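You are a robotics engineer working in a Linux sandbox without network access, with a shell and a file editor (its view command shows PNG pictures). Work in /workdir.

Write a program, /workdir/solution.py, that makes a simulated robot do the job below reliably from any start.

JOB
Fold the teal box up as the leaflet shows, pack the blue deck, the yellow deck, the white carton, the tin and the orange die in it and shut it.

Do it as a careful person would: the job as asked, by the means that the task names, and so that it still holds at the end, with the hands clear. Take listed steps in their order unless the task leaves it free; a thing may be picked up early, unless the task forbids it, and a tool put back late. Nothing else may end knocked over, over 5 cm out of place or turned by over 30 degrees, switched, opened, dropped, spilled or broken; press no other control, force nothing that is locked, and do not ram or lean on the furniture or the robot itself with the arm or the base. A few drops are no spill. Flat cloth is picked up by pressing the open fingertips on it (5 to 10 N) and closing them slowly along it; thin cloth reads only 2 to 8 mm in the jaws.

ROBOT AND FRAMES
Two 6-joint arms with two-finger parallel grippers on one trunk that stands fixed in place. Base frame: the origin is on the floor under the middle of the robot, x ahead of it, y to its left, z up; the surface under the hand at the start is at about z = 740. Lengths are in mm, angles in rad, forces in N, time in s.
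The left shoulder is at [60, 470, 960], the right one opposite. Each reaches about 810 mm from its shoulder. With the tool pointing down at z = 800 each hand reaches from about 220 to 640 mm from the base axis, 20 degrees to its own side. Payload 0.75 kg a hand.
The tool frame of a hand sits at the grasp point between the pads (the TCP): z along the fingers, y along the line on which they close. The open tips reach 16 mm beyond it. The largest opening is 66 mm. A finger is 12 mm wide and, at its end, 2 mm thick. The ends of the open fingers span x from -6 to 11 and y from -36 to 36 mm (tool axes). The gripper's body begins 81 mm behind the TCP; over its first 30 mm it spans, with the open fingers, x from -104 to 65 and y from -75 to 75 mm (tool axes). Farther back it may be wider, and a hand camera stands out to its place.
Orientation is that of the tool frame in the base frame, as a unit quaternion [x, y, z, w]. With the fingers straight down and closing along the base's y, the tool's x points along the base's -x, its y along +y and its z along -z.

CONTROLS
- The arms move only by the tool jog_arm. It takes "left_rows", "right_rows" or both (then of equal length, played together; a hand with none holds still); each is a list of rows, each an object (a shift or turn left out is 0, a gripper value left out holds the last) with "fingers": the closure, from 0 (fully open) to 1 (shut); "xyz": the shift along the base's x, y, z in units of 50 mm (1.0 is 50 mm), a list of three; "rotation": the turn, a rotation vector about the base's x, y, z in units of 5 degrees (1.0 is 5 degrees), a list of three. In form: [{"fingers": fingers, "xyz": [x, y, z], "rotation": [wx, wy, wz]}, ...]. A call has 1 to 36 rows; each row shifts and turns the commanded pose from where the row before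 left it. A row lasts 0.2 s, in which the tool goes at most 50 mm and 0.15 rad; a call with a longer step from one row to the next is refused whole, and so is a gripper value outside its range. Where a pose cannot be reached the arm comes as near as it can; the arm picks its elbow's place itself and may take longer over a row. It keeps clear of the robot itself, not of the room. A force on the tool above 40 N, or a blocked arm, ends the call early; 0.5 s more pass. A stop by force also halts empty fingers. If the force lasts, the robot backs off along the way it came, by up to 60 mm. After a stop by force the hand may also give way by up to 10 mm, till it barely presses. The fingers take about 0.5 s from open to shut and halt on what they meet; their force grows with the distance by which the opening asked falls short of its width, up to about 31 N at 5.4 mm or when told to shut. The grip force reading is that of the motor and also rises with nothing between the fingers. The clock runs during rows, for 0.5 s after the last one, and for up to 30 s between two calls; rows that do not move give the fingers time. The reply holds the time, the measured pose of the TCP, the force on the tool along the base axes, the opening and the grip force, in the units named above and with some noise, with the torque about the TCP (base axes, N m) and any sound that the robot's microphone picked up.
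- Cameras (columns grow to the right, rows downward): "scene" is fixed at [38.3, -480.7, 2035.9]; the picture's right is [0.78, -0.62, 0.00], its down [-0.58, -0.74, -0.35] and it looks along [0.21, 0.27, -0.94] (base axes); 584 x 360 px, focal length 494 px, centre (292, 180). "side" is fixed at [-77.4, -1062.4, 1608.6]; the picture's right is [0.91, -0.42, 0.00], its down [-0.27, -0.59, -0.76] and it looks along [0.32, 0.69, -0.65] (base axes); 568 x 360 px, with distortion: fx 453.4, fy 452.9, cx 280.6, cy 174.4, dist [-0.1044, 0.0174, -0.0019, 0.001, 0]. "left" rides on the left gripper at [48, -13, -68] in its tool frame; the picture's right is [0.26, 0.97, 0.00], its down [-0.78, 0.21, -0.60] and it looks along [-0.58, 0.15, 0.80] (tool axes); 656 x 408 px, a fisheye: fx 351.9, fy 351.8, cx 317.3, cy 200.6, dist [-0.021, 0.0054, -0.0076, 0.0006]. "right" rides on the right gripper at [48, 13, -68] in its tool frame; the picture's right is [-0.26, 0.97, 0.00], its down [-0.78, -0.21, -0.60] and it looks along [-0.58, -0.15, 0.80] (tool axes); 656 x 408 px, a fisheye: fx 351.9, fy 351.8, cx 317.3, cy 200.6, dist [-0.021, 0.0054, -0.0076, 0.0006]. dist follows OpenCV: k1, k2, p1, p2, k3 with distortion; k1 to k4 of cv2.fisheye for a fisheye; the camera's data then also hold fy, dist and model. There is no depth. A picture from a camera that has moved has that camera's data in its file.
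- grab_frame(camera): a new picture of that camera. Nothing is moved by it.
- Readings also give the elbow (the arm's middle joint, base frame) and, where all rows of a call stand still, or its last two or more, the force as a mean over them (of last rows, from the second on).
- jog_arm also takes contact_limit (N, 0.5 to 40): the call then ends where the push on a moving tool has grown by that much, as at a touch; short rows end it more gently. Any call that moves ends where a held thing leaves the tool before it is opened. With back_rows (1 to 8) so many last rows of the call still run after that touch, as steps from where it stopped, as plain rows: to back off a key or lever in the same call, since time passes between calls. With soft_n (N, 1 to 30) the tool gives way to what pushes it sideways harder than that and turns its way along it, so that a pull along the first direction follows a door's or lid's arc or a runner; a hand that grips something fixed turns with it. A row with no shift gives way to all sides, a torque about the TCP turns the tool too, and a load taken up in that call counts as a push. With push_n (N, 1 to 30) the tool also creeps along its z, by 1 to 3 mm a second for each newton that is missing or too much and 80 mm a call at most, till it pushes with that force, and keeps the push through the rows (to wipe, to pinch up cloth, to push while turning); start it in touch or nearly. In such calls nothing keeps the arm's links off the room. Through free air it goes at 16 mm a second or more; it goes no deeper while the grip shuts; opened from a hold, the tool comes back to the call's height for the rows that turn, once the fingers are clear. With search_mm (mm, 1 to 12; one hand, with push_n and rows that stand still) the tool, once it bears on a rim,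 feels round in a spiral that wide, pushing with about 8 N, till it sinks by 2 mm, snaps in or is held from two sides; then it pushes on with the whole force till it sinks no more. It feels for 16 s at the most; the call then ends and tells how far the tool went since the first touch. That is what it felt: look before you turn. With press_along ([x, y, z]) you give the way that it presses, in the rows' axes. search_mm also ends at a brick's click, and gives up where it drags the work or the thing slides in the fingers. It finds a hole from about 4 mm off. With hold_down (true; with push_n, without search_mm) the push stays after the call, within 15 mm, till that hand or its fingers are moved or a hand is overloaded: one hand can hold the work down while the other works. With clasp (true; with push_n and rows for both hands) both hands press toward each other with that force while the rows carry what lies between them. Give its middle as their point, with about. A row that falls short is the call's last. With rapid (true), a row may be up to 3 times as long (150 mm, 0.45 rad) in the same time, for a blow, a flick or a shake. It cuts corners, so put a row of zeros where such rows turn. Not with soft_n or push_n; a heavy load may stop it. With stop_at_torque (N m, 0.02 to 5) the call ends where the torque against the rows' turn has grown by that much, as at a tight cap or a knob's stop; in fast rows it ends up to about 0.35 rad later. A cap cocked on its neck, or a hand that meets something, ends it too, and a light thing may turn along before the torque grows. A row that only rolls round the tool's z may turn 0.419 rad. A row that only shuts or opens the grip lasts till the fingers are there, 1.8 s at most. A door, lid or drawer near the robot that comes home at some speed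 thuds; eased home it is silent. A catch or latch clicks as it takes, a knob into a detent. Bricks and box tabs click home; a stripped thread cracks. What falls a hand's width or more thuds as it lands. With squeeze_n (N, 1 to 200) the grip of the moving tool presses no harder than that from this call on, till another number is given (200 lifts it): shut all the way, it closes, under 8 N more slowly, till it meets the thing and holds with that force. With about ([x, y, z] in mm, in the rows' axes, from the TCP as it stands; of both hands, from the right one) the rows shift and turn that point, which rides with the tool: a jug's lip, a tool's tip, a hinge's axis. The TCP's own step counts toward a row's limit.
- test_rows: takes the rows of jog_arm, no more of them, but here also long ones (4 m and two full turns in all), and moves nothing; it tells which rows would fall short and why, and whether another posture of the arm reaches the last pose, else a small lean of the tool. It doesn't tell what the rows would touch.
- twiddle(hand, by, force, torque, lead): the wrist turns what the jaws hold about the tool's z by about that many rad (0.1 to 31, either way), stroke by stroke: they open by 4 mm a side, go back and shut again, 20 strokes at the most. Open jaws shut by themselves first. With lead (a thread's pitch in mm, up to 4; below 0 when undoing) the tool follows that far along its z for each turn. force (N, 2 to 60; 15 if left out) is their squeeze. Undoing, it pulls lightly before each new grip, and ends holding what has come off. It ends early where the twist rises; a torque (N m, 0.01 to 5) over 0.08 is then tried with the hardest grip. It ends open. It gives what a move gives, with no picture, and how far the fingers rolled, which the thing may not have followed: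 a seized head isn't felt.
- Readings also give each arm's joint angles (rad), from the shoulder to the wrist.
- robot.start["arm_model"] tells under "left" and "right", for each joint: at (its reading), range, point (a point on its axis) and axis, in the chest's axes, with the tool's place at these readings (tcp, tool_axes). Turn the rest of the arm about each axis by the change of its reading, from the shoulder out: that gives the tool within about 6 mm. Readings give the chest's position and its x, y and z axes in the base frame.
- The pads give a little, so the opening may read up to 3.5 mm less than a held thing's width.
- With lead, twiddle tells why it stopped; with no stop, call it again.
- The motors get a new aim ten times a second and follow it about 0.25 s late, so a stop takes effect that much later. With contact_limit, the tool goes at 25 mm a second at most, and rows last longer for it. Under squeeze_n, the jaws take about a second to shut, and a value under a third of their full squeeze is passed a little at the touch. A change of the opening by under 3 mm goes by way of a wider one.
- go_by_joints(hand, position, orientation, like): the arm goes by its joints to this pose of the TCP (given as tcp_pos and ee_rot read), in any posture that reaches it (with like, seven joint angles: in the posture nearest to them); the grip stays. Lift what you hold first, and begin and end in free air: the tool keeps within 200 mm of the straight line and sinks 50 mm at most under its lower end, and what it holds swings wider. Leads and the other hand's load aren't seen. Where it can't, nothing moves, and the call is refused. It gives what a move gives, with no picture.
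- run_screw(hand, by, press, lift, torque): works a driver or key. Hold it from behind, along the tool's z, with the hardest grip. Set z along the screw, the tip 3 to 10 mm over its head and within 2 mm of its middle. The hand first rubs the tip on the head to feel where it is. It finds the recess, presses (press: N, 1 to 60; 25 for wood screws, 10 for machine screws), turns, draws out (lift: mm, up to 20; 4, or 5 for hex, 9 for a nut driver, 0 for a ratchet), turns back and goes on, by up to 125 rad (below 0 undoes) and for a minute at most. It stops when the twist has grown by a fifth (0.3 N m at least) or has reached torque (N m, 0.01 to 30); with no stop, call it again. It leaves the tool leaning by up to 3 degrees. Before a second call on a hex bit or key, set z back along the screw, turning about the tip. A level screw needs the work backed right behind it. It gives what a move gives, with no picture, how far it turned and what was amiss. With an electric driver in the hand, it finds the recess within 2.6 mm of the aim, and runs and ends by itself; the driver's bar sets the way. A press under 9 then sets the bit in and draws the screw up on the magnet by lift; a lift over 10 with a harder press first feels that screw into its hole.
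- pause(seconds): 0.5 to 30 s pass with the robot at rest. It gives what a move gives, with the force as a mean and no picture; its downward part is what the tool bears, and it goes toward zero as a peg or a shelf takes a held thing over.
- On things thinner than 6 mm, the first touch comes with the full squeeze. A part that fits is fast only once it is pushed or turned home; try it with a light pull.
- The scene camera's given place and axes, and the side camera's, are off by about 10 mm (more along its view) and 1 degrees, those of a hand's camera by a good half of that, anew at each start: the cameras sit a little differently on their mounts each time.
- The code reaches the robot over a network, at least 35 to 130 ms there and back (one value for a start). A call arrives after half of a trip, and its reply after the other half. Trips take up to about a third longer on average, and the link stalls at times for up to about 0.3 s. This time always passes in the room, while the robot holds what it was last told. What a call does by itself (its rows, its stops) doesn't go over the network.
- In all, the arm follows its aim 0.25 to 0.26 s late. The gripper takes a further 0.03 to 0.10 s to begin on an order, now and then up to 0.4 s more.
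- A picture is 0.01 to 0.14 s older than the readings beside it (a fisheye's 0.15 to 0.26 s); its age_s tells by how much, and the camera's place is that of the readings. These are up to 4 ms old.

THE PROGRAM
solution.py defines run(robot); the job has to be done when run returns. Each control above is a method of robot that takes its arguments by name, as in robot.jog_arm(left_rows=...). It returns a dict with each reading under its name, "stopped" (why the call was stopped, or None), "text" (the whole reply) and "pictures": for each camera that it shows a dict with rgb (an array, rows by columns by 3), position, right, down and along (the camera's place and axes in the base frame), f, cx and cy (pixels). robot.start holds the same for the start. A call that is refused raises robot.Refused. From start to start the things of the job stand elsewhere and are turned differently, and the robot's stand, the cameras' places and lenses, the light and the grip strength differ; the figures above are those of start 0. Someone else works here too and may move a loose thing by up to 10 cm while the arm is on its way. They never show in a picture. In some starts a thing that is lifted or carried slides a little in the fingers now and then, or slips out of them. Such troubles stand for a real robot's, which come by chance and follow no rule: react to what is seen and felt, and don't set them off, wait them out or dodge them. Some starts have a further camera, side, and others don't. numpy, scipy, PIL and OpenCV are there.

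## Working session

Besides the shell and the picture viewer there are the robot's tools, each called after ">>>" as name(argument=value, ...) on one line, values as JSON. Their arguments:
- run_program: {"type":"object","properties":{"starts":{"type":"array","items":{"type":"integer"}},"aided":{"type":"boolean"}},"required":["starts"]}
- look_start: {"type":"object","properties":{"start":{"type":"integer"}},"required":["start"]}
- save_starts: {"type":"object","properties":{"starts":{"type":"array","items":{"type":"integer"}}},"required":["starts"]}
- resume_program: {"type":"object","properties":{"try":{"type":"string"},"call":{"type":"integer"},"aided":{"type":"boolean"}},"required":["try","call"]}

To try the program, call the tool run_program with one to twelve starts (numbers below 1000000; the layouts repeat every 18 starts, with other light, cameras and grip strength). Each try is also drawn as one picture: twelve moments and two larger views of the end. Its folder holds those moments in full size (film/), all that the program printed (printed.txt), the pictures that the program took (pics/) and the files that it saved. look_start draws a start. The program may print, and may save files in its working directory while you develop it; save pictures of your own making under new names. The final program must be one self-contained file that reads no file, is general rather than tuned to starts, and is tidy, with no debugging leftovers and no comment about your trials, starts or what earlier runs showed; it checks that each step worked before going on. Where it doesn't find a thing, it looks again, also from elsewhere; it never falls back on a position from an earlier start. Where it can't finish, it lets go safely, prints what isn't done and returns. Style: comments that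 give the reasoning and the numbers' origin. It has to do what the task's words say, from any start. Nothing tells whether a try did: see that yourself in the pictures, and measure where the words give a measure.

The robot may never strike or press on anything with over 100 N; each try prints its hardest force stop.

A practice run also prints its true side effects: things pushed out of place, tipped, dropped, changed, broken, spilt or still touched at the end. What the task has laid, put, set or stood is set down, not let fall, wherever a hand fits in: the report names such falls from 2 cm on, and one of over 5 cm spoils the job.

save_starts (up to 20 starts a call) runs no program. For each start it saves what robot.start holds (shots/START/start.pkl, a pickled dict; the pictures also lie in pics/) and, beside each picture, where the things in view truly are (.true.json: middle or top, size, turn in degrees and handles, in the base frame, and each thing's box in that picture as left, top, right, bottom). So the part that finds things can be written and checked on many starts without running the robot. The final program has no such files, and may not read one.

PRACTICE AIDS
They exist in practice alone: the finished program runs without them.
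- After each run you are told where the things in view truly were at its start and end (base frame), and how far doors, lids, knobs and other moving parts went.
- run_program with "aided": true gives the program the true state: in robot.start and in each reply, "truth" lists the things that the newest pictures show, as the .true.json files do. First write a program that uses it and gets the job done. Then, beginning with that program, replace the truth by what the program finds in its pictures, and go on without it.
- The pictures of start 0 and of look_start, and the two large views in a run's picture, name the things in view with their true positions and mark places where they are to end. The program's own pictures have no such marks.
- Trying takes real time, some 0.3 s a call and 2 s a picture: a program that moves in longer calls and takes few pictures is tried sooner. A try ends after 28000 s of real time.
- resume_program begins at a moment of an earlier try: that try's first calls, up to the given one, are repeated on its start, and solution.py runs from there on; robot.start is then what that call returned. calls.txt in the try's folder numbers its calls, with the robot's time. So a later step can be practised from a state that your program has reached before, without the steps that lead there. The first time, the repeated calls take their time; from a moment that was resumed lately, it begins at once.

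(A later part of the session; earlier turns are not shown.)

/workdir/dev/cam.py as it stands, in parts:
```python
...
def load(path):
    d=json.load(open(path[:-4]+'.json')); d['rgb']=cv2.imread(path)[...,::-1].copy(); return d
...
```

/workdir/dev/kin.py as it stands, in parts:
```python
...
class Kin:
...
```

View /tmp/a.png

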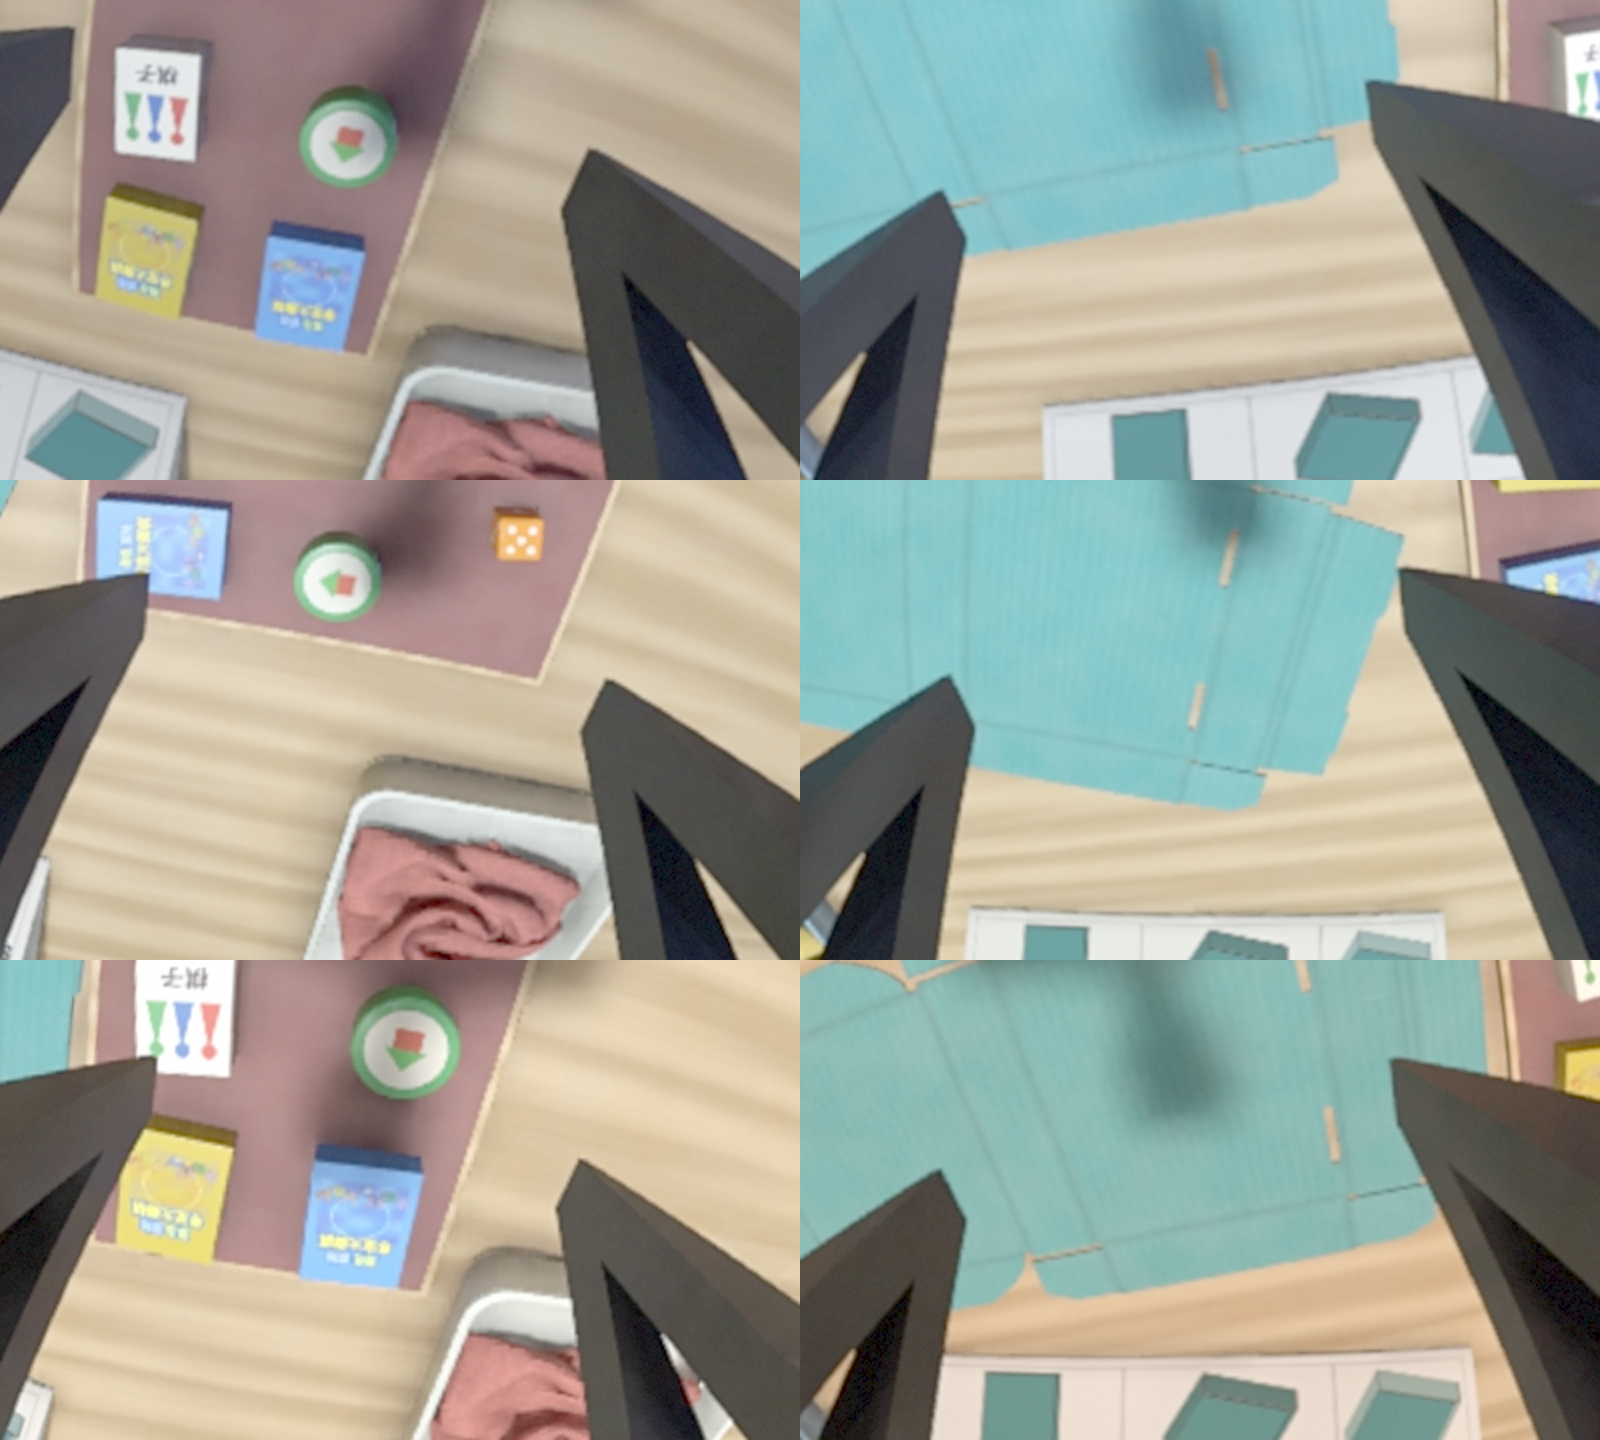

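```bash
cd /workdir && cat > solution.py <<'EOF'
import numpy as np, os, sys, time, pickle, json
sys.path.insert(0,'/workdir/dev')
from kin import *
DOWN=Rot.from_quat([0,1,0,0])
H=('left','right')
def run(robot):
    last=robot.start; log=[]
    cmd={h:(np.array(last[h+'_tcp_pos']),Rot.from_quat(last[h+'_ee_rot'])) for h in H}
    K={h:Kin(last,h) for h in H}
    rng=np.random.default_rng(int(abs(last['left_tcp_pos'][0])*10))
    def go(T):
        n=1
        for h,(p,R) in T.items():
            n=max(n,int(np.ceil(max(np.linalg.norm(p-cmd[h][0])/40,(R*cmd[h][1].inv()).magnitude()/0.12))))
        rows={h+'_rows':[{'xyz':list((p-cmd[h][0])/n/50),'rotation':list(np.degrees((R*cmd[h][1].inv()).as_rotvec())/n/5)}]*n for h,(p,R) in T.items()}
        cmd.update(T); r=robot.jog_arm(**rows); log.append(dict(cmd=dict(cmd),r=r,pics={}))
        if r['stopped'] or 'short' in r['text']: print(len(log),r['text'])
    log.append(dict(cmd=dict(cmd),r={k:v for k,v in last.items() if k!='pictures'},pics={}))
    for i in range(22):
        T={}
        for h in H:
            while True:
                p=rng.uniform([250,120,830],[480,330,900]) if h=='left' else rng.uniform([260,-380,810],[480,-130,900])
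                R=Rot.from_euler('z',rng.uniform(-50,50),degrees=True)*Rot.from_euler('xy',rng.uniform(-22,22,2),degrees=True)*DOWN
                w=p-R.apply([0,0,200])-np.array([60,470 if h=='left' else -470,960])
                if 280<np.linalg.norm(w)<570: break
            T[h]=(p,R)
        go(T)
        r=robot.grab_frame(camera='right'); log[-1]['pics']['right']=r['pictures']['right']
        for j in range(3):
            s=(8,3,3)[j]
            go({h:(cmd[h][0]+rng.uniform(-s,s,3),Rot.from_rotvec(rng.uniform(-s,s,3)/250)*cmd[h][1]) for h in H})
    pickle.dump((robot.start,log),open('log.pkl','wb'))
EOF
```

```text
(no output)
```

>>> run_program(starts=[0,2,7], aided=true)

```text
start 0: the program ran to its end; ended at 107 s after 110 calls; force stops 0; side effects: none; picture: runs/005_start0/film.png
truly, at the start (base frame, mm): teal box middle [360.0, -231.0, 741.0], turned -180.0 degrees; blue deck middle [529.0, 149.0, 758.0], turned -88.0 degrees; teal box inside top [360.0, -233.0, 743.0], turned -180.0 degrees; yellow deck middle [528.0, 53.0, 758.0], turned -95.0 degrees; white carton middle [428.0, 54.0, 762.0], turned -86.0 degrees; tin middle [429.0, 150.0, 761.0], turned -91.0 degrees; orange die middle [338.0, 103.0, 761.0], turned -77.0 degrees; teal box front wall middle [360.0, -128.0, 741.0], turned to -0.0 degrees (shut 90.0, open 0.0); teal box wall top middle [360.0, -103.0, 741.0], turned to -0.0 degrees (shut 90.0, open 0.0); teal box inner wall middle [360.0, -79.0, 741.0], turned to 0.0 degrees (shut 90.0, open 0.0); teal box right front ear middle [242.0, -126.0, 741.0], turned to -0.0 degrees (shut 90.0, open 0.0); red parts board middle [433.0, 102.0, 744.0], turned -91.0 degrees; teal box right side middle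 [242.0, -232.0, 741.0], turned to 0.0 degrees (shut 90.0, open 0.0); teal box left front ear middle [478.0, -126.0, 741.0], turned to -0.0 degrees (shut 90.0, open 0.0); teal box left side middle [478.0, -231.0, 741.0], turned to 0.0 degrees (shut 90.0, open 0.0); teal box back wall middle [360.0, -335.0, 741.0], turned to -0.0 degrees (shut 90.0, open 0.0)
truly, at the end (base frame, mm): teal box middle [360.0, -231.0, 741.0], turned -180.0 degrees; blue deck middle [529.0, 149.0, 758.0], turned -88.0 degrees; teal box inside top [360.0, -233.0, 743.0], turned -180.0 degrees; yellow deck middle [528.0, 53.0, 758.0], turned -95.0 degrees; white carton middle [428.0, 54.0, 762.0], turned -86.0 degrees; tin middle [429.0, 150.0, 761.0], turned -91.0 degrees; orange die middle [338.0, 103.0, 761.0], turned -77.0 degrees; teal box left back ear middle [478.0, -334.0, 741.0], turned to 0.0 degrees (shut 90.0, open 0.0); teal box back wall middle [360.0, -335.0, 741.0], turned to -0.0 degrees (shut 90.0, open 0.0); teal box left lid wing middle [469.0, -435.0, 741.0], turned to 0.0 degrees (shut 90.0, open 0.0); teal box lid middle [360.0, -433.0, 741.0], turned to 0.0 degrees (shut 90.0, open 0.0); teal box left side middle [478.0, -231.0, 741.0], turned to 0.0 degrees (shut 90.0, open 0.0); red parts board middle [433.0, 102.0, 744.0], turned -91.0 degrees; teal box lid flap middle [361.0, -526.0, 741.0], turned to 0.0 degrees (shut 90.0, open 0.0); teal box right back ear middle [242.0, -334.0, 741.0], turned to 0.0 degrees (shut 90.0, open 0.0); teal box right lid wing middle [252.0, -436.0, 741.0], turned to 0.0 degrees (shut 90.0, open 0.0)
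truly, parts that move: teal box front wall turns from 90 (shut) to 0 (open) degrees: -0 at the start, -0 to -0 on the way, -0 at the end; teal box wall top turns from 90 (shut) to 0 (open) degrees: -0 at the start, -0 to -0 on the way, -0 at the end; teal box inner wall turns from 90 (shut) to 0 (open) degrees: 0 at the start, 0 to 0 on the way, 0 at the end; teal box right front ear turns from 90 (shut) to 0 (open) degrees: -0 at the start, -0 to -0 on the way, -0 at the end; teal box right side turns from 90 (shut) to 0 (open) degrees: 0 at the start, 0 to 0 on the way, 0 at the end; teal box left front ear turns from 90 (shut) to 0 (open) degrees: -0 at the start, -0 to -0 on the way, -0 at the end; teal box left side turns from 90 (shut) to 0 (open) degrees: 0 at the start, 0 to 0 on the way, 0 at the end; teal box back wall turns from 90 (shut) to 0 (open) degrees: -0 at the start, -0 to -0 on the way, -0 at the end

start 2: the program ran to its end; ended at 104 s after 110 calls; force stops 0; side effects: none; picture: runs/005_start2/film.png
truly, at the start (base frame, mm): teal box middle [419.0, -180.0, 741.0], turned 177.0 degrees; blue deck middle [484.0, 151.0, 758.0], turned -87.0 degrees; teal box inside top [418.0, -182.0, 743.0], turned 177.0 degrees; yellow deck middle [483.0, 55.0, 758.0], turned -94.0 degrees; white carton middle [383.0, 56.0, 762.0], turned -85.0 degrees; tin middle [384.0, 152.0, 761.0], turned -90.0 degrees; orange die middle [293.0, 104.0, 761.0], turned -76.0 degrees; red parts board middle [388.0, 104.0, 744.0], turned -90.0 degrees; teal box right side middle [301.0, -174.0, 741.0], turned to 0.0 degrees (shut 90.0, open 0.0); teal box inner wall middle [427.0, -28.0, 741.0], turned to 0.0 degrees (shut 90.0, open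 0.0); teal box right front ear middle [306.0, -69.0, 741.0], turned to -0.0 degrees (shut 90.0, open 0.0); teal box wall top middle [425.0, -52.0, 741.0], turned to -0.0 degrees (shut 90.0, open 0.0); teal box front wall middle [424.0, -77.0, 741.0], turned to -0.0 degrees (shut 90.0, open 0.0); teal box right back ear middle [295.0, -276.0, 741.0], turned to 0.0 degrees (shut 90.0, open 0.0); teal box back wall middle [413.0, -283.0, 741.0], turned to -0.0 degrees (shut 90.0, open 0.0); teal box left side middle [537.0, -187.0, 741.0], turned to 0.0 degrees (shut 90.0, open 0.0)
truly, at the end (base frame, mm): teal box middle [419.0, -180.0, 741.0], turned 177.0 degrees; blue deck middle [484.0, 151.0, 758.0], turned -87.0 degrees; teal box inside top [418.0, -182.0, 743.0], turned 177.0 degrees; yellow deck middle [483.0, 55.0, 758.0], turned -94.0 degrees; white carton middle [383.0, 56.0, 762.0], turned -85.0 degrees; tin middle [384.0, 152.0, 761.0], turned -90.0 degrees; orange die middle [293.0, 104.0, 761.0], turned -76.0 degrees; teal box back wall middle [413.0, -283.0, 741.0], turned to -0.0 degrees (shut 90.0, open 0.0); teal box left back ear middle [531.0, -289.0, 741.0], turned to 0.0 degrees (shut 90.0, open 0.0); red parts board middle [388.0, 104.0, 744.0], turned -90.0 degrees; teal box left side middle [537.0, -187.0, 741.0], turned to 0.0 degrees (shut 90.0, open 0.0); teal box lid middle [408.0, -381.0, 741.0], turned to 0.0 degrees (shut 90.0, open 0.0); teal box right back ear middle [295.0, -276.0, 741.0], turned to 0.0 degrees (shut 90.0, open 0.0); teal box right side middle [301.0, -174.0, 741.0], turned to 0.0 degrees (shut 90.0, open 0.0); teal box left lid wing middle [516.0, -390.0, 741.0], turned to 0.0 degrees (shut 90.0, open 0.0);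 teal box front wall middle [424.0, -77.0, 741.0], turned to -0.0 degrees (shut 90.0, open 0.0)
truly, parts that move: teal box right side turns from 90 (shut) to 0 (open) degrees: 0 at the start, 0 to 0 on the way, 0 at the end; teal box inner wall turns from 90 (shut) to 0 (open) degrees: 0 at the start, 0 to 0 on the way, 0 at the end; teal box right front ear turns from 90 (shut) to 0 (open) degrees: -0 at the start, -0 to -0 on the way, -0 at the end; teal box wall top turns from 90 (shut) to 0 (open) degrees: -0 at the start, -0 to -0 on the way, -0 at the end; teal box front wall turns from 90 (shut) to 0 (open) degrees: -0 at the start, -0 to -0 on the way, -0 at the end; teal box right back ear turns from 90 (shut) to 0 (open) degrees: 0 at the start, 0 to 0 on the way, 0 at the end; teal box back wall turns from 90 (shut) to 0 (open) degrees: -0 at the start, -0 to -0 on the way, -0 at the end; teal box left side turns from 90 (shut) to 0 (open) degrees: 0 at the start, 0 to 0 on the way, 0 at the end

start 7: the program ran to its end; ended at 106 s after 110 calls; force stops 0; side effects: none; picture: runs/005_start7/film.png
truly, at the start (base frame, mm): teal box middle [459.0, -159.0, 741.0], turned -173.0 degrees; blue deck middle [506.0, 202.0, 758.0], turned -86.0 degrees; teal box inside top [459.0, -161.0, 743.0], turned -173.0 degrees; yellow deck middle [507.0, 106.0, 758.0], turned -93.0 degrees; white carton middle [407.0, 104.0, 762.0], turned -84.0 degrees; tin middle [406.0, 200.0, 761.0], turned -89.0 degrees; orange die middle [316.0, 151.0, 761.0], turned -75.0 degrees; teal box right side middle [342.0, -173.0, 741.0], turned to 0.0 degrees (shut 90.0, open 0.0); teal box right front ear middle [330.0, -68.0, 741.0], turned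 to -0.0 degrees (shut 90.0, open 0.0); teal box front wall middle [447.0, -56.0, 741.0], turned to -0.0 degrees (shut 90.0, open 0.0); red parts board middle [411.0, 153.0, 744.0], turned -89.0 degrees; teal box right back ear middle [354.0, -275.0, 741.0], turned to 0.0 degrees (shut 90.0, open 0.0); teal box wall top middle [444.0, -32.0, 741.0], turned to -0.0 degrees (shut 90.0, open 0.0); teal box inner wall middle [441.0, -8.0, 741.0], turned to 0.0 degrees (shut 90.0, open 0.0); teal box back wall middle [471.0, -262.0, 741.0], turned to -0.0 degrees (shut 90.0, open 0.0); teal box left side middle [577.0, -145.0, 741.0], turned to 0.0 degrees (shut 90.0, open 0.0)
truly, at the end (base frame, mm): teal box middle [459.0, -159.0, 741.0], turned -173.0 degrees; blue deck middle [506.0, 202.0, 758.0], turned -86.0 degrees; teal box inside top [459.0, -161.0, 743.0], turned -173.0 degrees; yellow deck middle [507.0, 106.0, 758.0], turned -93.0 degrees; white carton middle [407.0, 104.0, 762.0], turned -84.0 degrees; tin middle [406.0, 200.0, 761.0], turned -89.0 degrees; orange die middle [316.0, 151.0, 761.0], turned -75.0 degrees; teal box right side middle [342.0, -173.0, 741.0], turned to 0.0 degrees (shut 90.0, open 0.0); teal box right front ear middle [330.0, -68.0, 741.0], turned to -0.0 degrees (shut 90.0, open 0.0); teal box front wall middle [447.0, -56.0, 741.0], turned to -0.0 degrees (shut 90.0, open 0.0); teal box wall top middle [444.0, -32.0, 741.0], turned to -0.0 degrees (shut 90.0, open 0.0); teal box right back ear middle [354.0, -275.0, 741.0], turned to 0.0 degrees (shut 90.0, open 0.0); teal box inner wall middle [441.0, -8.0, 741.0], turned to 0.0 degrees (shut 90.0, open 0.0); teal box back wall middle [471.0, -262.0, 741.0], turned to -0.0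 degrees (shut 90.0, open 0.0); red parts board middle [411.0, 153.0, 744.0], turned -89.0 degrees; teal box left side middle [577.0, -145.0, 741.0], turned to 0.0 degrees (shut 90.0, open 0.0)
truly, parts that move: teal box right side turns from 90 (shut) to 0 (open) degrees: 0 at the start, 0 to 0 on the way, 0 at the end; teal box right front ear turns from 90 (shut) to 0 (open) degrees: -0 at the start, -0 to -0 on the way, -0 at the end; teal box front wall turns from 90 (shut) to 0 (open) degrees: -0 at the start, -0 to -0 on the way, -0 at the end; teal box right back ear turns from 90 (shut) to 0 (open) degrees: 0 at the start, 0 to 0 on the way, 0 at the end; teal box wall top turns from 90 (shut) to 0 (open) degrees: -0 at the start, -0 to -0 on the way, -0 at the end; teal box inner wall turns from 90 (shut) to 0 (open) degrees: 0 at the start, 0 to 0 on the way, 0 at the end; teal box back wall turns from 90 (shut) to 0 (open) degrees: -0 at the start, -0 to -0 on the way, -0 at the end; teal box left side turns from 90 (shut) to 0 (open) degrees: 0 at the start, 0 to 0 on the way, 0 at the end
```

```bash
cd /workdir; cat > dev/an1.py <<'EOF'
import sys; sys.path.insert(0,'dev')
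from cam import *; from kin import *
from scipy.optimize import least_squares
np.set_printoptions(suppress=True,linewidth=170,precision=2)
for s in (0,2,7):
  st,log=pickle.load(open(f'runs/005_start{s}/log.pkl','rb'))
  for h in ('left','right'):
    k=Kin(st,h); Q=[];E=[];T=[];Ji=[];G=[]
    for l in log:
        r=l['r']; q=q6(r,h); p,R=l['cmd'][h]
        q=k.ik(np.array(r[h+'_tcp_pos']),Rot.from_quat(r[h+'_ee_rot']).as_matrix(),q)
        qc=k.ik(p,R.as_matrix(),q); pp,RR,J=k.fk(q,True); J[:3]/=1000
        Q.append(q);E.append(q-qc);T.append(J.T@np.r_[r[h+'_wrist_force'],r[h+'_ft_torque']]);Ji.append(np.linalg.inv(J))
    Q,E,T,Ji=map(np.array,(Q,E,T,Ji))
    # E = c*T + Ji@off + sag
    def grav(q):
        pp,RR,J=k.fk(q,True); a2=q[1]; 
        w=pp-200*RR[:,2]; sh=k.pt[1]
        return np.array([J[2]/1000, J[2]/1000-np.cross(J[3:].T,200*RR[:,2])[:,2]/1000*np.array([1,1,1,1,1,1])])
    G=np.array([grav(q) for q in Q])
    def res(x):
        return (E-T*x[:6]-Ji@x[6:12]-G[:,0]*x[12:18]-G[:,1]*np.r_[0,x[18:20],0,0,0]-np.r_[0,x[20:22],0,0,0]*0).ravel()*1000
    x=least_squares(res,np.zeros(22),loss='soft_l1').x
    print(s,h,'compl mrad/Nm',x[:6]*1000,'off',x[6:12]*1000,'sag',x[12:20]*1000,'rms',res(x).reshape(-1,6).std(0))
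    d=np.diff(Q,axis=0); big=np.abs(d)>0.05
    print('    fric tau', np.array([np.median(T[1:][big[:,j],j]*np.sign(d[big[:,j],j])) for j in range(6)]),np.array([np.std(T[1:][big[:,j],j]*np.sign(d[big[:,j],j])) for j in range(6)]))
    if s==0 and h=='right':
        for i in range(1,26): print(d[i-1]*1000//1,((E-Ji@x[6:12])[i]*1000).round(0),T[i])
EOF
python3 dev/an1.py
```

```text
0 left compl mrad/Nm [ 5.48 -3.45  7.31 -2.44 -4.22 78.66] off [ -0.14  -1.12   7.79  -7.15 -13.91   0.61] sag [ -88090.83     -44.39     -17.61     -89.53       3.21 -121447.35       8.15      -5.74] rms [ 7.89 10.99  5.19 13.8   6.08 14.98]
    fric tau [-0.01  0.2  -1.16  0.01  0.54 -0.04] [0.22 0.31 0.34 0.12 0.48 0.02]
0 right compl mrad/Nm [ 4.77 -4.1   8.11 26.77 -3.18 21.38] off [  3.08   1.17   9.13  20.13 -14.93  -4.13] sag [323147.53     27.94     10.95   -156.57    -51.43  82477.23    -38.66    -97.34] rms [ 6.09 11.2   6.47 12.82  8.9  14.56]
    fric tau [ 0.02  0.2  -1.12 -0.02  0.63 -0.02] [0.28 0.37 0.29 0.1  0.48 0.03]
[-230.  624. -306. -209.  -11. -840.] [ 0.  4. 25. 16. -3. -4.] [-0.43  1.11  1.65  0.06  0.88  0.02]
[  0.  27. -45.  -1.  61.   4.] [  0.   8.  21.   5.  -2. -13.] [-0.07  0.03  1.13  0.03  0.99 -0.05]
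[ -1.   1.  -4.   0. -10.  -1.] [ -3.  14.   3.  13.   9. -15.] [ 0.17 -0.47 -0.12  0.07  0.19 -0.06]
[  0.   0.  22.  -5. -26.  12.] [ 4. 24.  4.  4.  8. -9.] [ 0.25 -0.59 -1.09 -0.06 -0.66 -0.05]
[ 220. -522.  824.  -50. -815. 1813.] [  7.  32.  -0. -14.  16.   9.] [ 0.04  0.22 -0.67 -0.05 -0.45  0.  ]
[ 18. -27.  32. -32. -40.  40.] [  8.  33.  -2. -19.  18.  21.] [ 0.09  0.   -1.23 -0.08 -0.69  0.01]
[ 5. -2.  0. -2. -2. 10.] [ 10.  25.   3. -26.  21.  26.] [ 0.33  0.17 -0.17  0.1  -0.17  0.01]
[ 0. -1.  0. -1. -1.  0.] [ 14.  20.  10. -38.   9.  35.] [-0.64  0.15  0.1  -0.2   0.07 -0.02]
[ -720.   105.  -322.   806.   495. -1325.] [  5.  -6.  38. -20. -25.  21.] [ 0.55 -0.2   0.71  0.05  0.64  0.06]
[-24.   7.  -9.  30.   2. -51.] [  9.  -3.  30. -19. -14.  22.] [ 0.47  0.22  1.06 -0.07  0.69  0.06]
[ 0. -1. -1.  2.  4. -2.] [  5.  -2.  27. -20. -18.  16.] [ 0.1  -0.03  0.48 -0.05  0.34  0.02]
[-4.  0.  5. 14.  1. -5.] [ 11.  -3.  23. -18. -20.  20.] [-0.05 -0.41 -0.53  0.15 -0.17  0.01]
[ 608.  -79.   68. -625.   24. -105.] [-1. 25. 13. 10. -5.  0.] [ 0.03 -0.09 -1.01  0.08 -0.68  0.09]
[ -1. -19.  27.   0. -21. -15.] [-4. 26. 12.  7. -6. -5.] [ 0.01 -0.35 -1.45 -0.05 -0.82  0.02]
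[  2. -12.  13.  -4.  -3.  -1.] [-6. 26. 13. 10. -6. -8.] [ 0.12 -0.08 -1.46  0.04 -0.96  0.03]
[  1.  -5.  13.  -1. -14.   0.] [-4. 29.  8.  7.  1. -5.] [-0.26 -0.12 -1.34 -0.18 -0.84 -0.02]
[   0.  513. -780.  -58.  538.    4.] [  5.  -3.  45.  11. -19.   4.] [0.07 0.47 1.23 0.09 0.9  0.02]
[  4.   2.  31. -17. -21.  43.] [ -3.  17.  25.   6. -12.  -1.] [ 0.3  -0.21 -0.89  0.1  -0.66 -0.03]
[  1.   0. -11.   2.  13.  -1.] [  1.   2.  46.   0. -18.   3.] [-0.46  0.47  1.27 -0.14  0.88  0.01]
[ 0. -2. -1.  5. -2.  2.] [ -3.   8.  40.   4. -11.  -8.] [-0.01  0.91  1.32  0.07  0.7  -0.02]
[-359. -748. 1101.  140. -816.  138.] [ 10.  17.  14. -13.  -2.  10.] [ 0.14 -0.22 -1.26  0.03 -0.64 -0.01]
[-10.  -5.   0.  38.  10.  -8.] [ 10.  14.  25. -16. -12.   8.] [ 0.03  0.37 -0.45  0.01 -0.46 -0.02]
[ 1. -1. -1.  9. -2.  1.] [  7.  10.  25. -13.  -8.   4.] [-0.03  0.31  0.04 -0.05 -0.07 -0.04]
[  0.   0.   2.   8. -16.   6.] [  3.  12.  15. -13.  -5.   1.] [-0.07 -0.05 -0.64 -0.08 -0.36 -0.05]
[ 205.    7.    2. -496. -219. -387.] [ -9.  -4.   9.  34.   6. -33.] [ 0.05 -0.58 -0.48 -0.02 -0.05  0.01]
2 left compl mrad/Nm [ 6.88 -2.11  7.61 41.63 -4.82  5.36] off [ 1.91 -3.23  2.69 -9.18 -1.22 -3.14] sag [578962.48     -8.23     -7.87     31.93    -25.29 -86554.87     27.27    -50.58] rms [ 6.71  9.26  5.65 15.3   6.57 14.97]
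    fric tau [-0.01  0.04 -1.09  0.02  0.6  -0.03] [0.25 0.27 0.24 0.1  0.65 0.03]
2 right compl mrad/Nm [ -1.17   7.9    7.42 -19.1   -1.77 104.02] off [ 0.6   1.95  5.21 15.37 -5.23  2.52] sag [-23513.23   -109.94     -0.39     28.95    -49.92  28118.27     88.69    -35.5 ] rms [ 7.19 10.18  6.01 12.61  6.85 13.48]
    fric tau [ 0.03  0.07 -0.85  0.02  0.45 -0.03] [0.18 0.3  0.55 0.09 0.45 0.02]
7 left compl mrad/Nm [  2.33   3.85   9.52   2.02  -4.13 117.73] off [  4.71  -3.24   7.1  -16.05 -17.77   1.84] sag [-150400.44      -8.41      31.97     -77.5      -77.96  134409.8        9.88    -127.48] rms [ 8.42  9.41  5.47 13.73  7.03 15.92]
    fric tau [-0.1  -0.04 -1.01 -0.    0.56 -0.05] [0.22 0.27 0.49 0.11 0.45 0.02]
7 right compl mrad/Nm [ 3.12 -2.7   8.61  1.56 -5.29 50.67] off [ 1.32  1.98  7.02 14.24 -9.67 -1.04] sag [209615.41   -103.74      5.11     90.64    -40.91  56195.42     83.65    -45.52] rms [ 5.56 10.17  6.1  12.51  7.14 12.96]
    fric tau [-0.18  0.09 -1.06  0.    0.64 -0.03] [0.22 0.28 0.38 0.11 0.61 0.03]
```

```bash
cd /workdir; cat > dev/an1.py <<'EOF'
import sys; sys.path.insert(0,'dev')
from cam import *; from kin import *
from scipy.optimize import least_squares
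np.set_printoptions(suppress=True,linewidth=170,precision=2)
for s in (0,2,7):
  st,log=pickle.load(open(f'runs/005_start{s}/log.pkl','rb'))
  for h in ('left','right'):
    k=Kin(st,h); Q=[];E=[];T=[];Ji=[];G=[];W=[];JJ=[]
    for l in log:
        r=l['r']; q=q6(r,h); p,R=l['cmd'][h]
        q=k.ik(np.array(r[h+'_tcp_pos']),Rot.from_quat(r[h+'_ee_rot']).as_matrix(),q)
        qc=k.ik(p,R.as_matrix(),q); pp,RR,J=k.fk(q,True); J[:3]/=1000
        B=np.eye(6); B[3:,3:]=RR
        Q.append(q);E.append(q-qc);W.append(np.r_[r[h+'_wrist_force'],r[h+'_ft_torque']]);T.append(J.T@W[-1]);Ji.append(np.linalg.inv(J)@B);JJ.append(J)
    Q,E,T,Ji,W,JJ=map(np.array,(Q,E,T,Ji,W,JJ))
    def grav(q):
        pp,RR,J=k.fk(q,True)
        return np.array([J[2]/1000, J[2]/1000-np.cross(J[3:].T,200*RR[:,2])[:,2]/1000])
    G=np.array([grav(q) for q in Q])
    def pred(x):
        d=np.abs(x[:6]); sag=G[:,0]*np.r_[0,x[12:16],0]+G[:,1]*np.r_[0,x[16:18],0,0,0]
        qc=Q-E+Ji@x[6:12]+sag
        return np.clip(Q[:-1],qc[1:]-d,qc[1:]+d),Q-qc
    def res(x): return (pred(x)[0]-Q[1:]).ravel()*1000
    x=least_squares(res,np.r_[np.full(6,.01),np.zeros(12)],loss='soft_l1',f_scale=3).x
    print(s,h,'dead',x[:6]*1000,'off',x[6:12]*1000,'sag',x[12:20]*1000,'rms',res(x).reshape(-1,6).std(0))
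    print('    ',np.degrees((Rot.from_quat(st[h+'_ee_rot']).inv()*Rot.from_quat([0,1,0,0])).as_rotvec())*17.45)
    e=pred(x)[1]
    if s==0 and h=='right':
        d=np.diff(Q,axis=0)
        for i in range(1,22): print(d[i-1]*1000//1,(e[i]*1000).round(0),T[i],W[i,3:])
    # force as a linear map of the joint errors
    A=np.array([np.linalg.inv(J[:3,:3]).T*ee[:3] for J,ee in zip(JJ,e)]).reshape(-1,3); b=W[:,:3].ravel(); c=np.linalg.lstsq(A,b,rcond=None)[0]; print('   K3',c,(A@c-b).std(),b.std())
    A=np.array([np.linalg.pinv(J[:3]).T*ee for J,ee in zip(JJ,e)]).reshape(-1,6); c=np.linalg.lstsq(A,b,rcond=None)[0]; print('   Kp',c,(A@c-b).std())
    A=np.array([(np.linalg.inv(J).T*ee)[:3] for J,ee in zip(JJ,e)]).reshape(-1,6); c=np.linalg.lstsq(A,b,rcond=None)[0]; print('   K6',c,(A@c-b).std())
EOF
python3 dev/an1.py
```

```text
0 left dead [ 5.35 12.36  8.04  2.93  3.04  6.49] off [  0.93  -1.64  10.61  19.2  -13.75  -1.66] sag [-10.02 -26.16 -51.    11.47 -34.55  -4.65] rms [2.22 3.09 3.57 3.38 3.98 4.13]
     [ 18. -14.  -4.]
   K3 [10.49 25.21 66.56] 1.17515713251491 1.896917856162416
   Kp [    18.72     34.85    167.49     76.8      97.37 -20430.86] 1.0037193768684323
   K6 [ 16.72  43.2   39.54   8.4  -21.89  -4.34] 0.9786674762315379
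0 right dead [ 4.45 11.88  8.48  3.86  2.97  5.66] off [  0.29   0.1    8.5  -17.44 -15.46   0.77] sag [-16.08  -3.59 -52.44 -27.99 -16.36 -43.15] rms [2.25 5.22 4.96 4.06 4.26 5.04]
     [-16. -14.   4.]
[-230.  624. -306. -209.  -11. -840.] [ 2. -9.  2.  6. -1.  3.] [-0.43  1.11  1.65  0.06  0.88  0.02] [ 0.01  0.03 -0.03]
[  0.  27. -45.  -1.  61.   4.] [ 2. -4. -4. -5.  1. -8.] [-0.07  0.03  1.13  0.03  0.99 -0.05] [ 0.01 -0.01  0.06]
[ -1.   1.  -4.   0. -10.  -1.] [ -1.   2. -21.   2.  11.  -9.] [ 0.17 -0.47 -0.12  0.07  0.19 -0.06] [0.01 0.09 0.03]
[  0.   0.  22.  -5. -26.  12.] [  6.  12. -20.  -7.  11.  -3.] [ 0.25 -0.59 -1.09 -0.06 -0.66 -0.05] [-0.01  0.01  0.05]
[ 220. -522.  824.  -50. -815. 1813.] [ -6.  19. -16.  12.   5. -17.] [ 0.04  0.22 -0.67 -0.05 -0.45  0.  ] [-0.04  0.01 -0.01]
[ 18. -27.  32. -32. -40.  40.] [ -5.  20. -17.   7.   6.  -6.] [ 0.09  0.   -1.23 -0.08 -0.69  0.01] [-0.05  0.01 -0.02]
[ 5. -2.  0. -2. -2. 10.] [ -3.  12. -12.   1.   9.  -1.] [ 0.33  0.17 -0.17  0.1  -0.17  0.01] [-0.02  0.01 -0.02]
[ 0. -1.  0. -1. -1.  0.] [  1.   8.  -5. -11.  -3.   8.] [-0.64  0.15  0.1  -0.2   0.07 -0.02] [ 0.01 -0.02  0.02]
[ -720.   105.  -322.   806.   495. -1325.] [ 0. -7.  7. -2. -9.  7.] [ 0.55 -0.2   0.71  0.05  0.64  0.06] [-0.06  0.04 -0.04]
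[-24.   7.  -9.  30.   2. -51.] [ 4. -4. -1. -1.  2.  9.] [ 0.47  0.22  1.06 -0.07  0.69  0.06] [-0.03  0.06 -0.03]
[ 0. -1. -1.  2.  4. -2.] [ 0. -3. -4. -2. -2.  3.] [ 0.1  -0.03  0.48 -0.05  0.34  0.02] [ 0.01 -0.01 -0.03]
[-4.  0.  5. 14.  1. -5.] [ 6. -4. -8.  0. -3.  6.] [-0.05 -0.41 -0.53  0.15 -0.17  0.01] [ 0.01  0.   -0.01]
[ 608.  -79.   68. -625.   24. -105.] [ -2.  17. -10.   4.  -2.   6.] [ 0.03 -0.09 -1.01  0.08 -0.68  0.09] [ 0.03 -0.01 -0.09]
[ -1. -19.  27.   0. -21. -15.] [ -5.  18. -10.   1.  -3.   1.] [ 0.01 -0.35 -1.45 -0.05 -0.82  0.02] [-0.03  0.   -0.02]
[  2. -12.  13.  -4.  -3.  -1.] [ -6.  18. -10.   3.  -4.  -2.] [ 0.12 -0.08 -1.46  0.04 -0.96  0.03] [ 0.    0.01 -0.03]
[  1.  -5.  13.  -1. -14.   0.] [ -4.  21. -15.   1.   3.   1.] [-0.26 -0.12 -1.34 -0.18 -0.84 -0.02] [-0.01  0.02  0.02]
[   0.  513. -780.  -58.  538.    4.] [  4. -10.  12.   6.  -9.   6.] [0.07 0.47 1.23 0.09 0.9  0.02] [-0.01 -0.02 -0.01]
[  4.   2.  31. -17. -21.  43.] [-4. 10. -9.  1. -2.  1.] [ 0.3  -0.21 -0.89  0.1  -0.66 -0.03] [-0.02  0.08  0.  ]
[  1.   0. -11.   2.  13.  -1.] [-0. -5. 12. -5. -8.  5.] [-0.46  0.47  1.27 -0.14  0.88  0.01] [ 0.02 -0.07  0.01]
[ 0. -2. -1.  5. -2.  2.] [-5.  0.  6. -1. -0. -6.] [-0.01  0.91  1.32  0.07  0.7  -0.02] [ 0.   -0.02  0.03]
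[-359. -748. 1101.  140. -816.  138.] [  5.  14. -10.  -4.   4.   4.] [ 0.14 -0.22 -1.26  0.03 -0.64 -0.01] [-0.06  0.05  0.01]
   K3 [10.18 20.56 54.12] 1.1889854772021997 1.8128677172396914
   Kp [    15.67     27.35    129.52     40.7      66.29 -22747.4 ] 1.0761866502058177
   K6 [ 15.72  46.67  26.6    8.05 -12.01  -4.93] 0.9913699923128667
2 left dead [ 6.37 10.42 10.08  4.37  2.59  7.29] off [  2.49  -3.5    8.39  20.17 -13.9    0.39] sag [ 15.25 -56.46 -40.76 -17.08 -44.93   9.79] rms [2.53 5.08 4.23 4.17 3.7  4.69]
     [ 18. -16.  -4.]
   K3 [11.2  15.71 66.23] 1.1090027782762648 1.8078446455990518
   Kp [     6.27     25.98    115.99     11.32     42.19 -54037.21] 1.0483094091249232
   K6 [  9.67  47.21  36.91 -14.25  -6.1    3.41] 0.9582292173432652
2 right dead [ 5.37 11.22  7.54  3.62  3.94  7.14] off [  1.25   1.87   6.11 -16.4  -11.63  -2.74] sag [ 12.01 -53.91 -57.87  -0.05 -45.53  11.46] rms [2.9  4.4  4.28 3.67 4.6  5.11]
     [-16. -12.   6.]
   K3 [ 6.76 22.14 54.1 ] 1.041075430460622 1.5767900575201048
   Kp [     3.77     29.92    107.49     16.79     13.8  -35603.13] 0.9721762094616268
   K6 [ 11.12  37.39  40.91   4.89 -19.55  -0.73] 0.857944566459855
7 left dead [ 5.82 10.4   8.79  2.59  2.76  9.11] off [  1.32  -0.97   7.49  13.38 -19.65  -2.84] sag [-18.92  -7.66 -38.23 -21.23 -15.91 -31.84] rms [3.31 3.53 4.67 3.21 3.99 4.27]
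     [ 16. -18.  -4.]
   K3 [20.31 22.57 58.75] 1.1364679079005902 1.7629136698780639
   Kp [    31.94     35.29    125.7      52.11     70.05 -46862.26] 1.0096655068892277
   K6 [ 18.68  44.95  41.85  -5.57 -23.32   2.74] 0.8727803748582937
7 right dead [ 4.67 11.25 11.8   3.84  3.04  5.76] off [  0.82   1.69   9.75 -19.82 -14.52   0.69] sag [-49.7   -7.43 -66.9  -29.8    4.46 -26.77] rms [2.34 2.96 3.95 4.1  3.98 4.86]
     [-18. -14.   6.]
   K3 [11.21 20.58 59.75] 1.0153583458640874 1.8228974997639713
   Kp [   16.97    34.03   115.07    19.12    47.3  17412.58] 0.8976801256592917
   K6 [16.38 47.15 32.85  7.56 -8.54 -1.58] 0.8239630492243516
```

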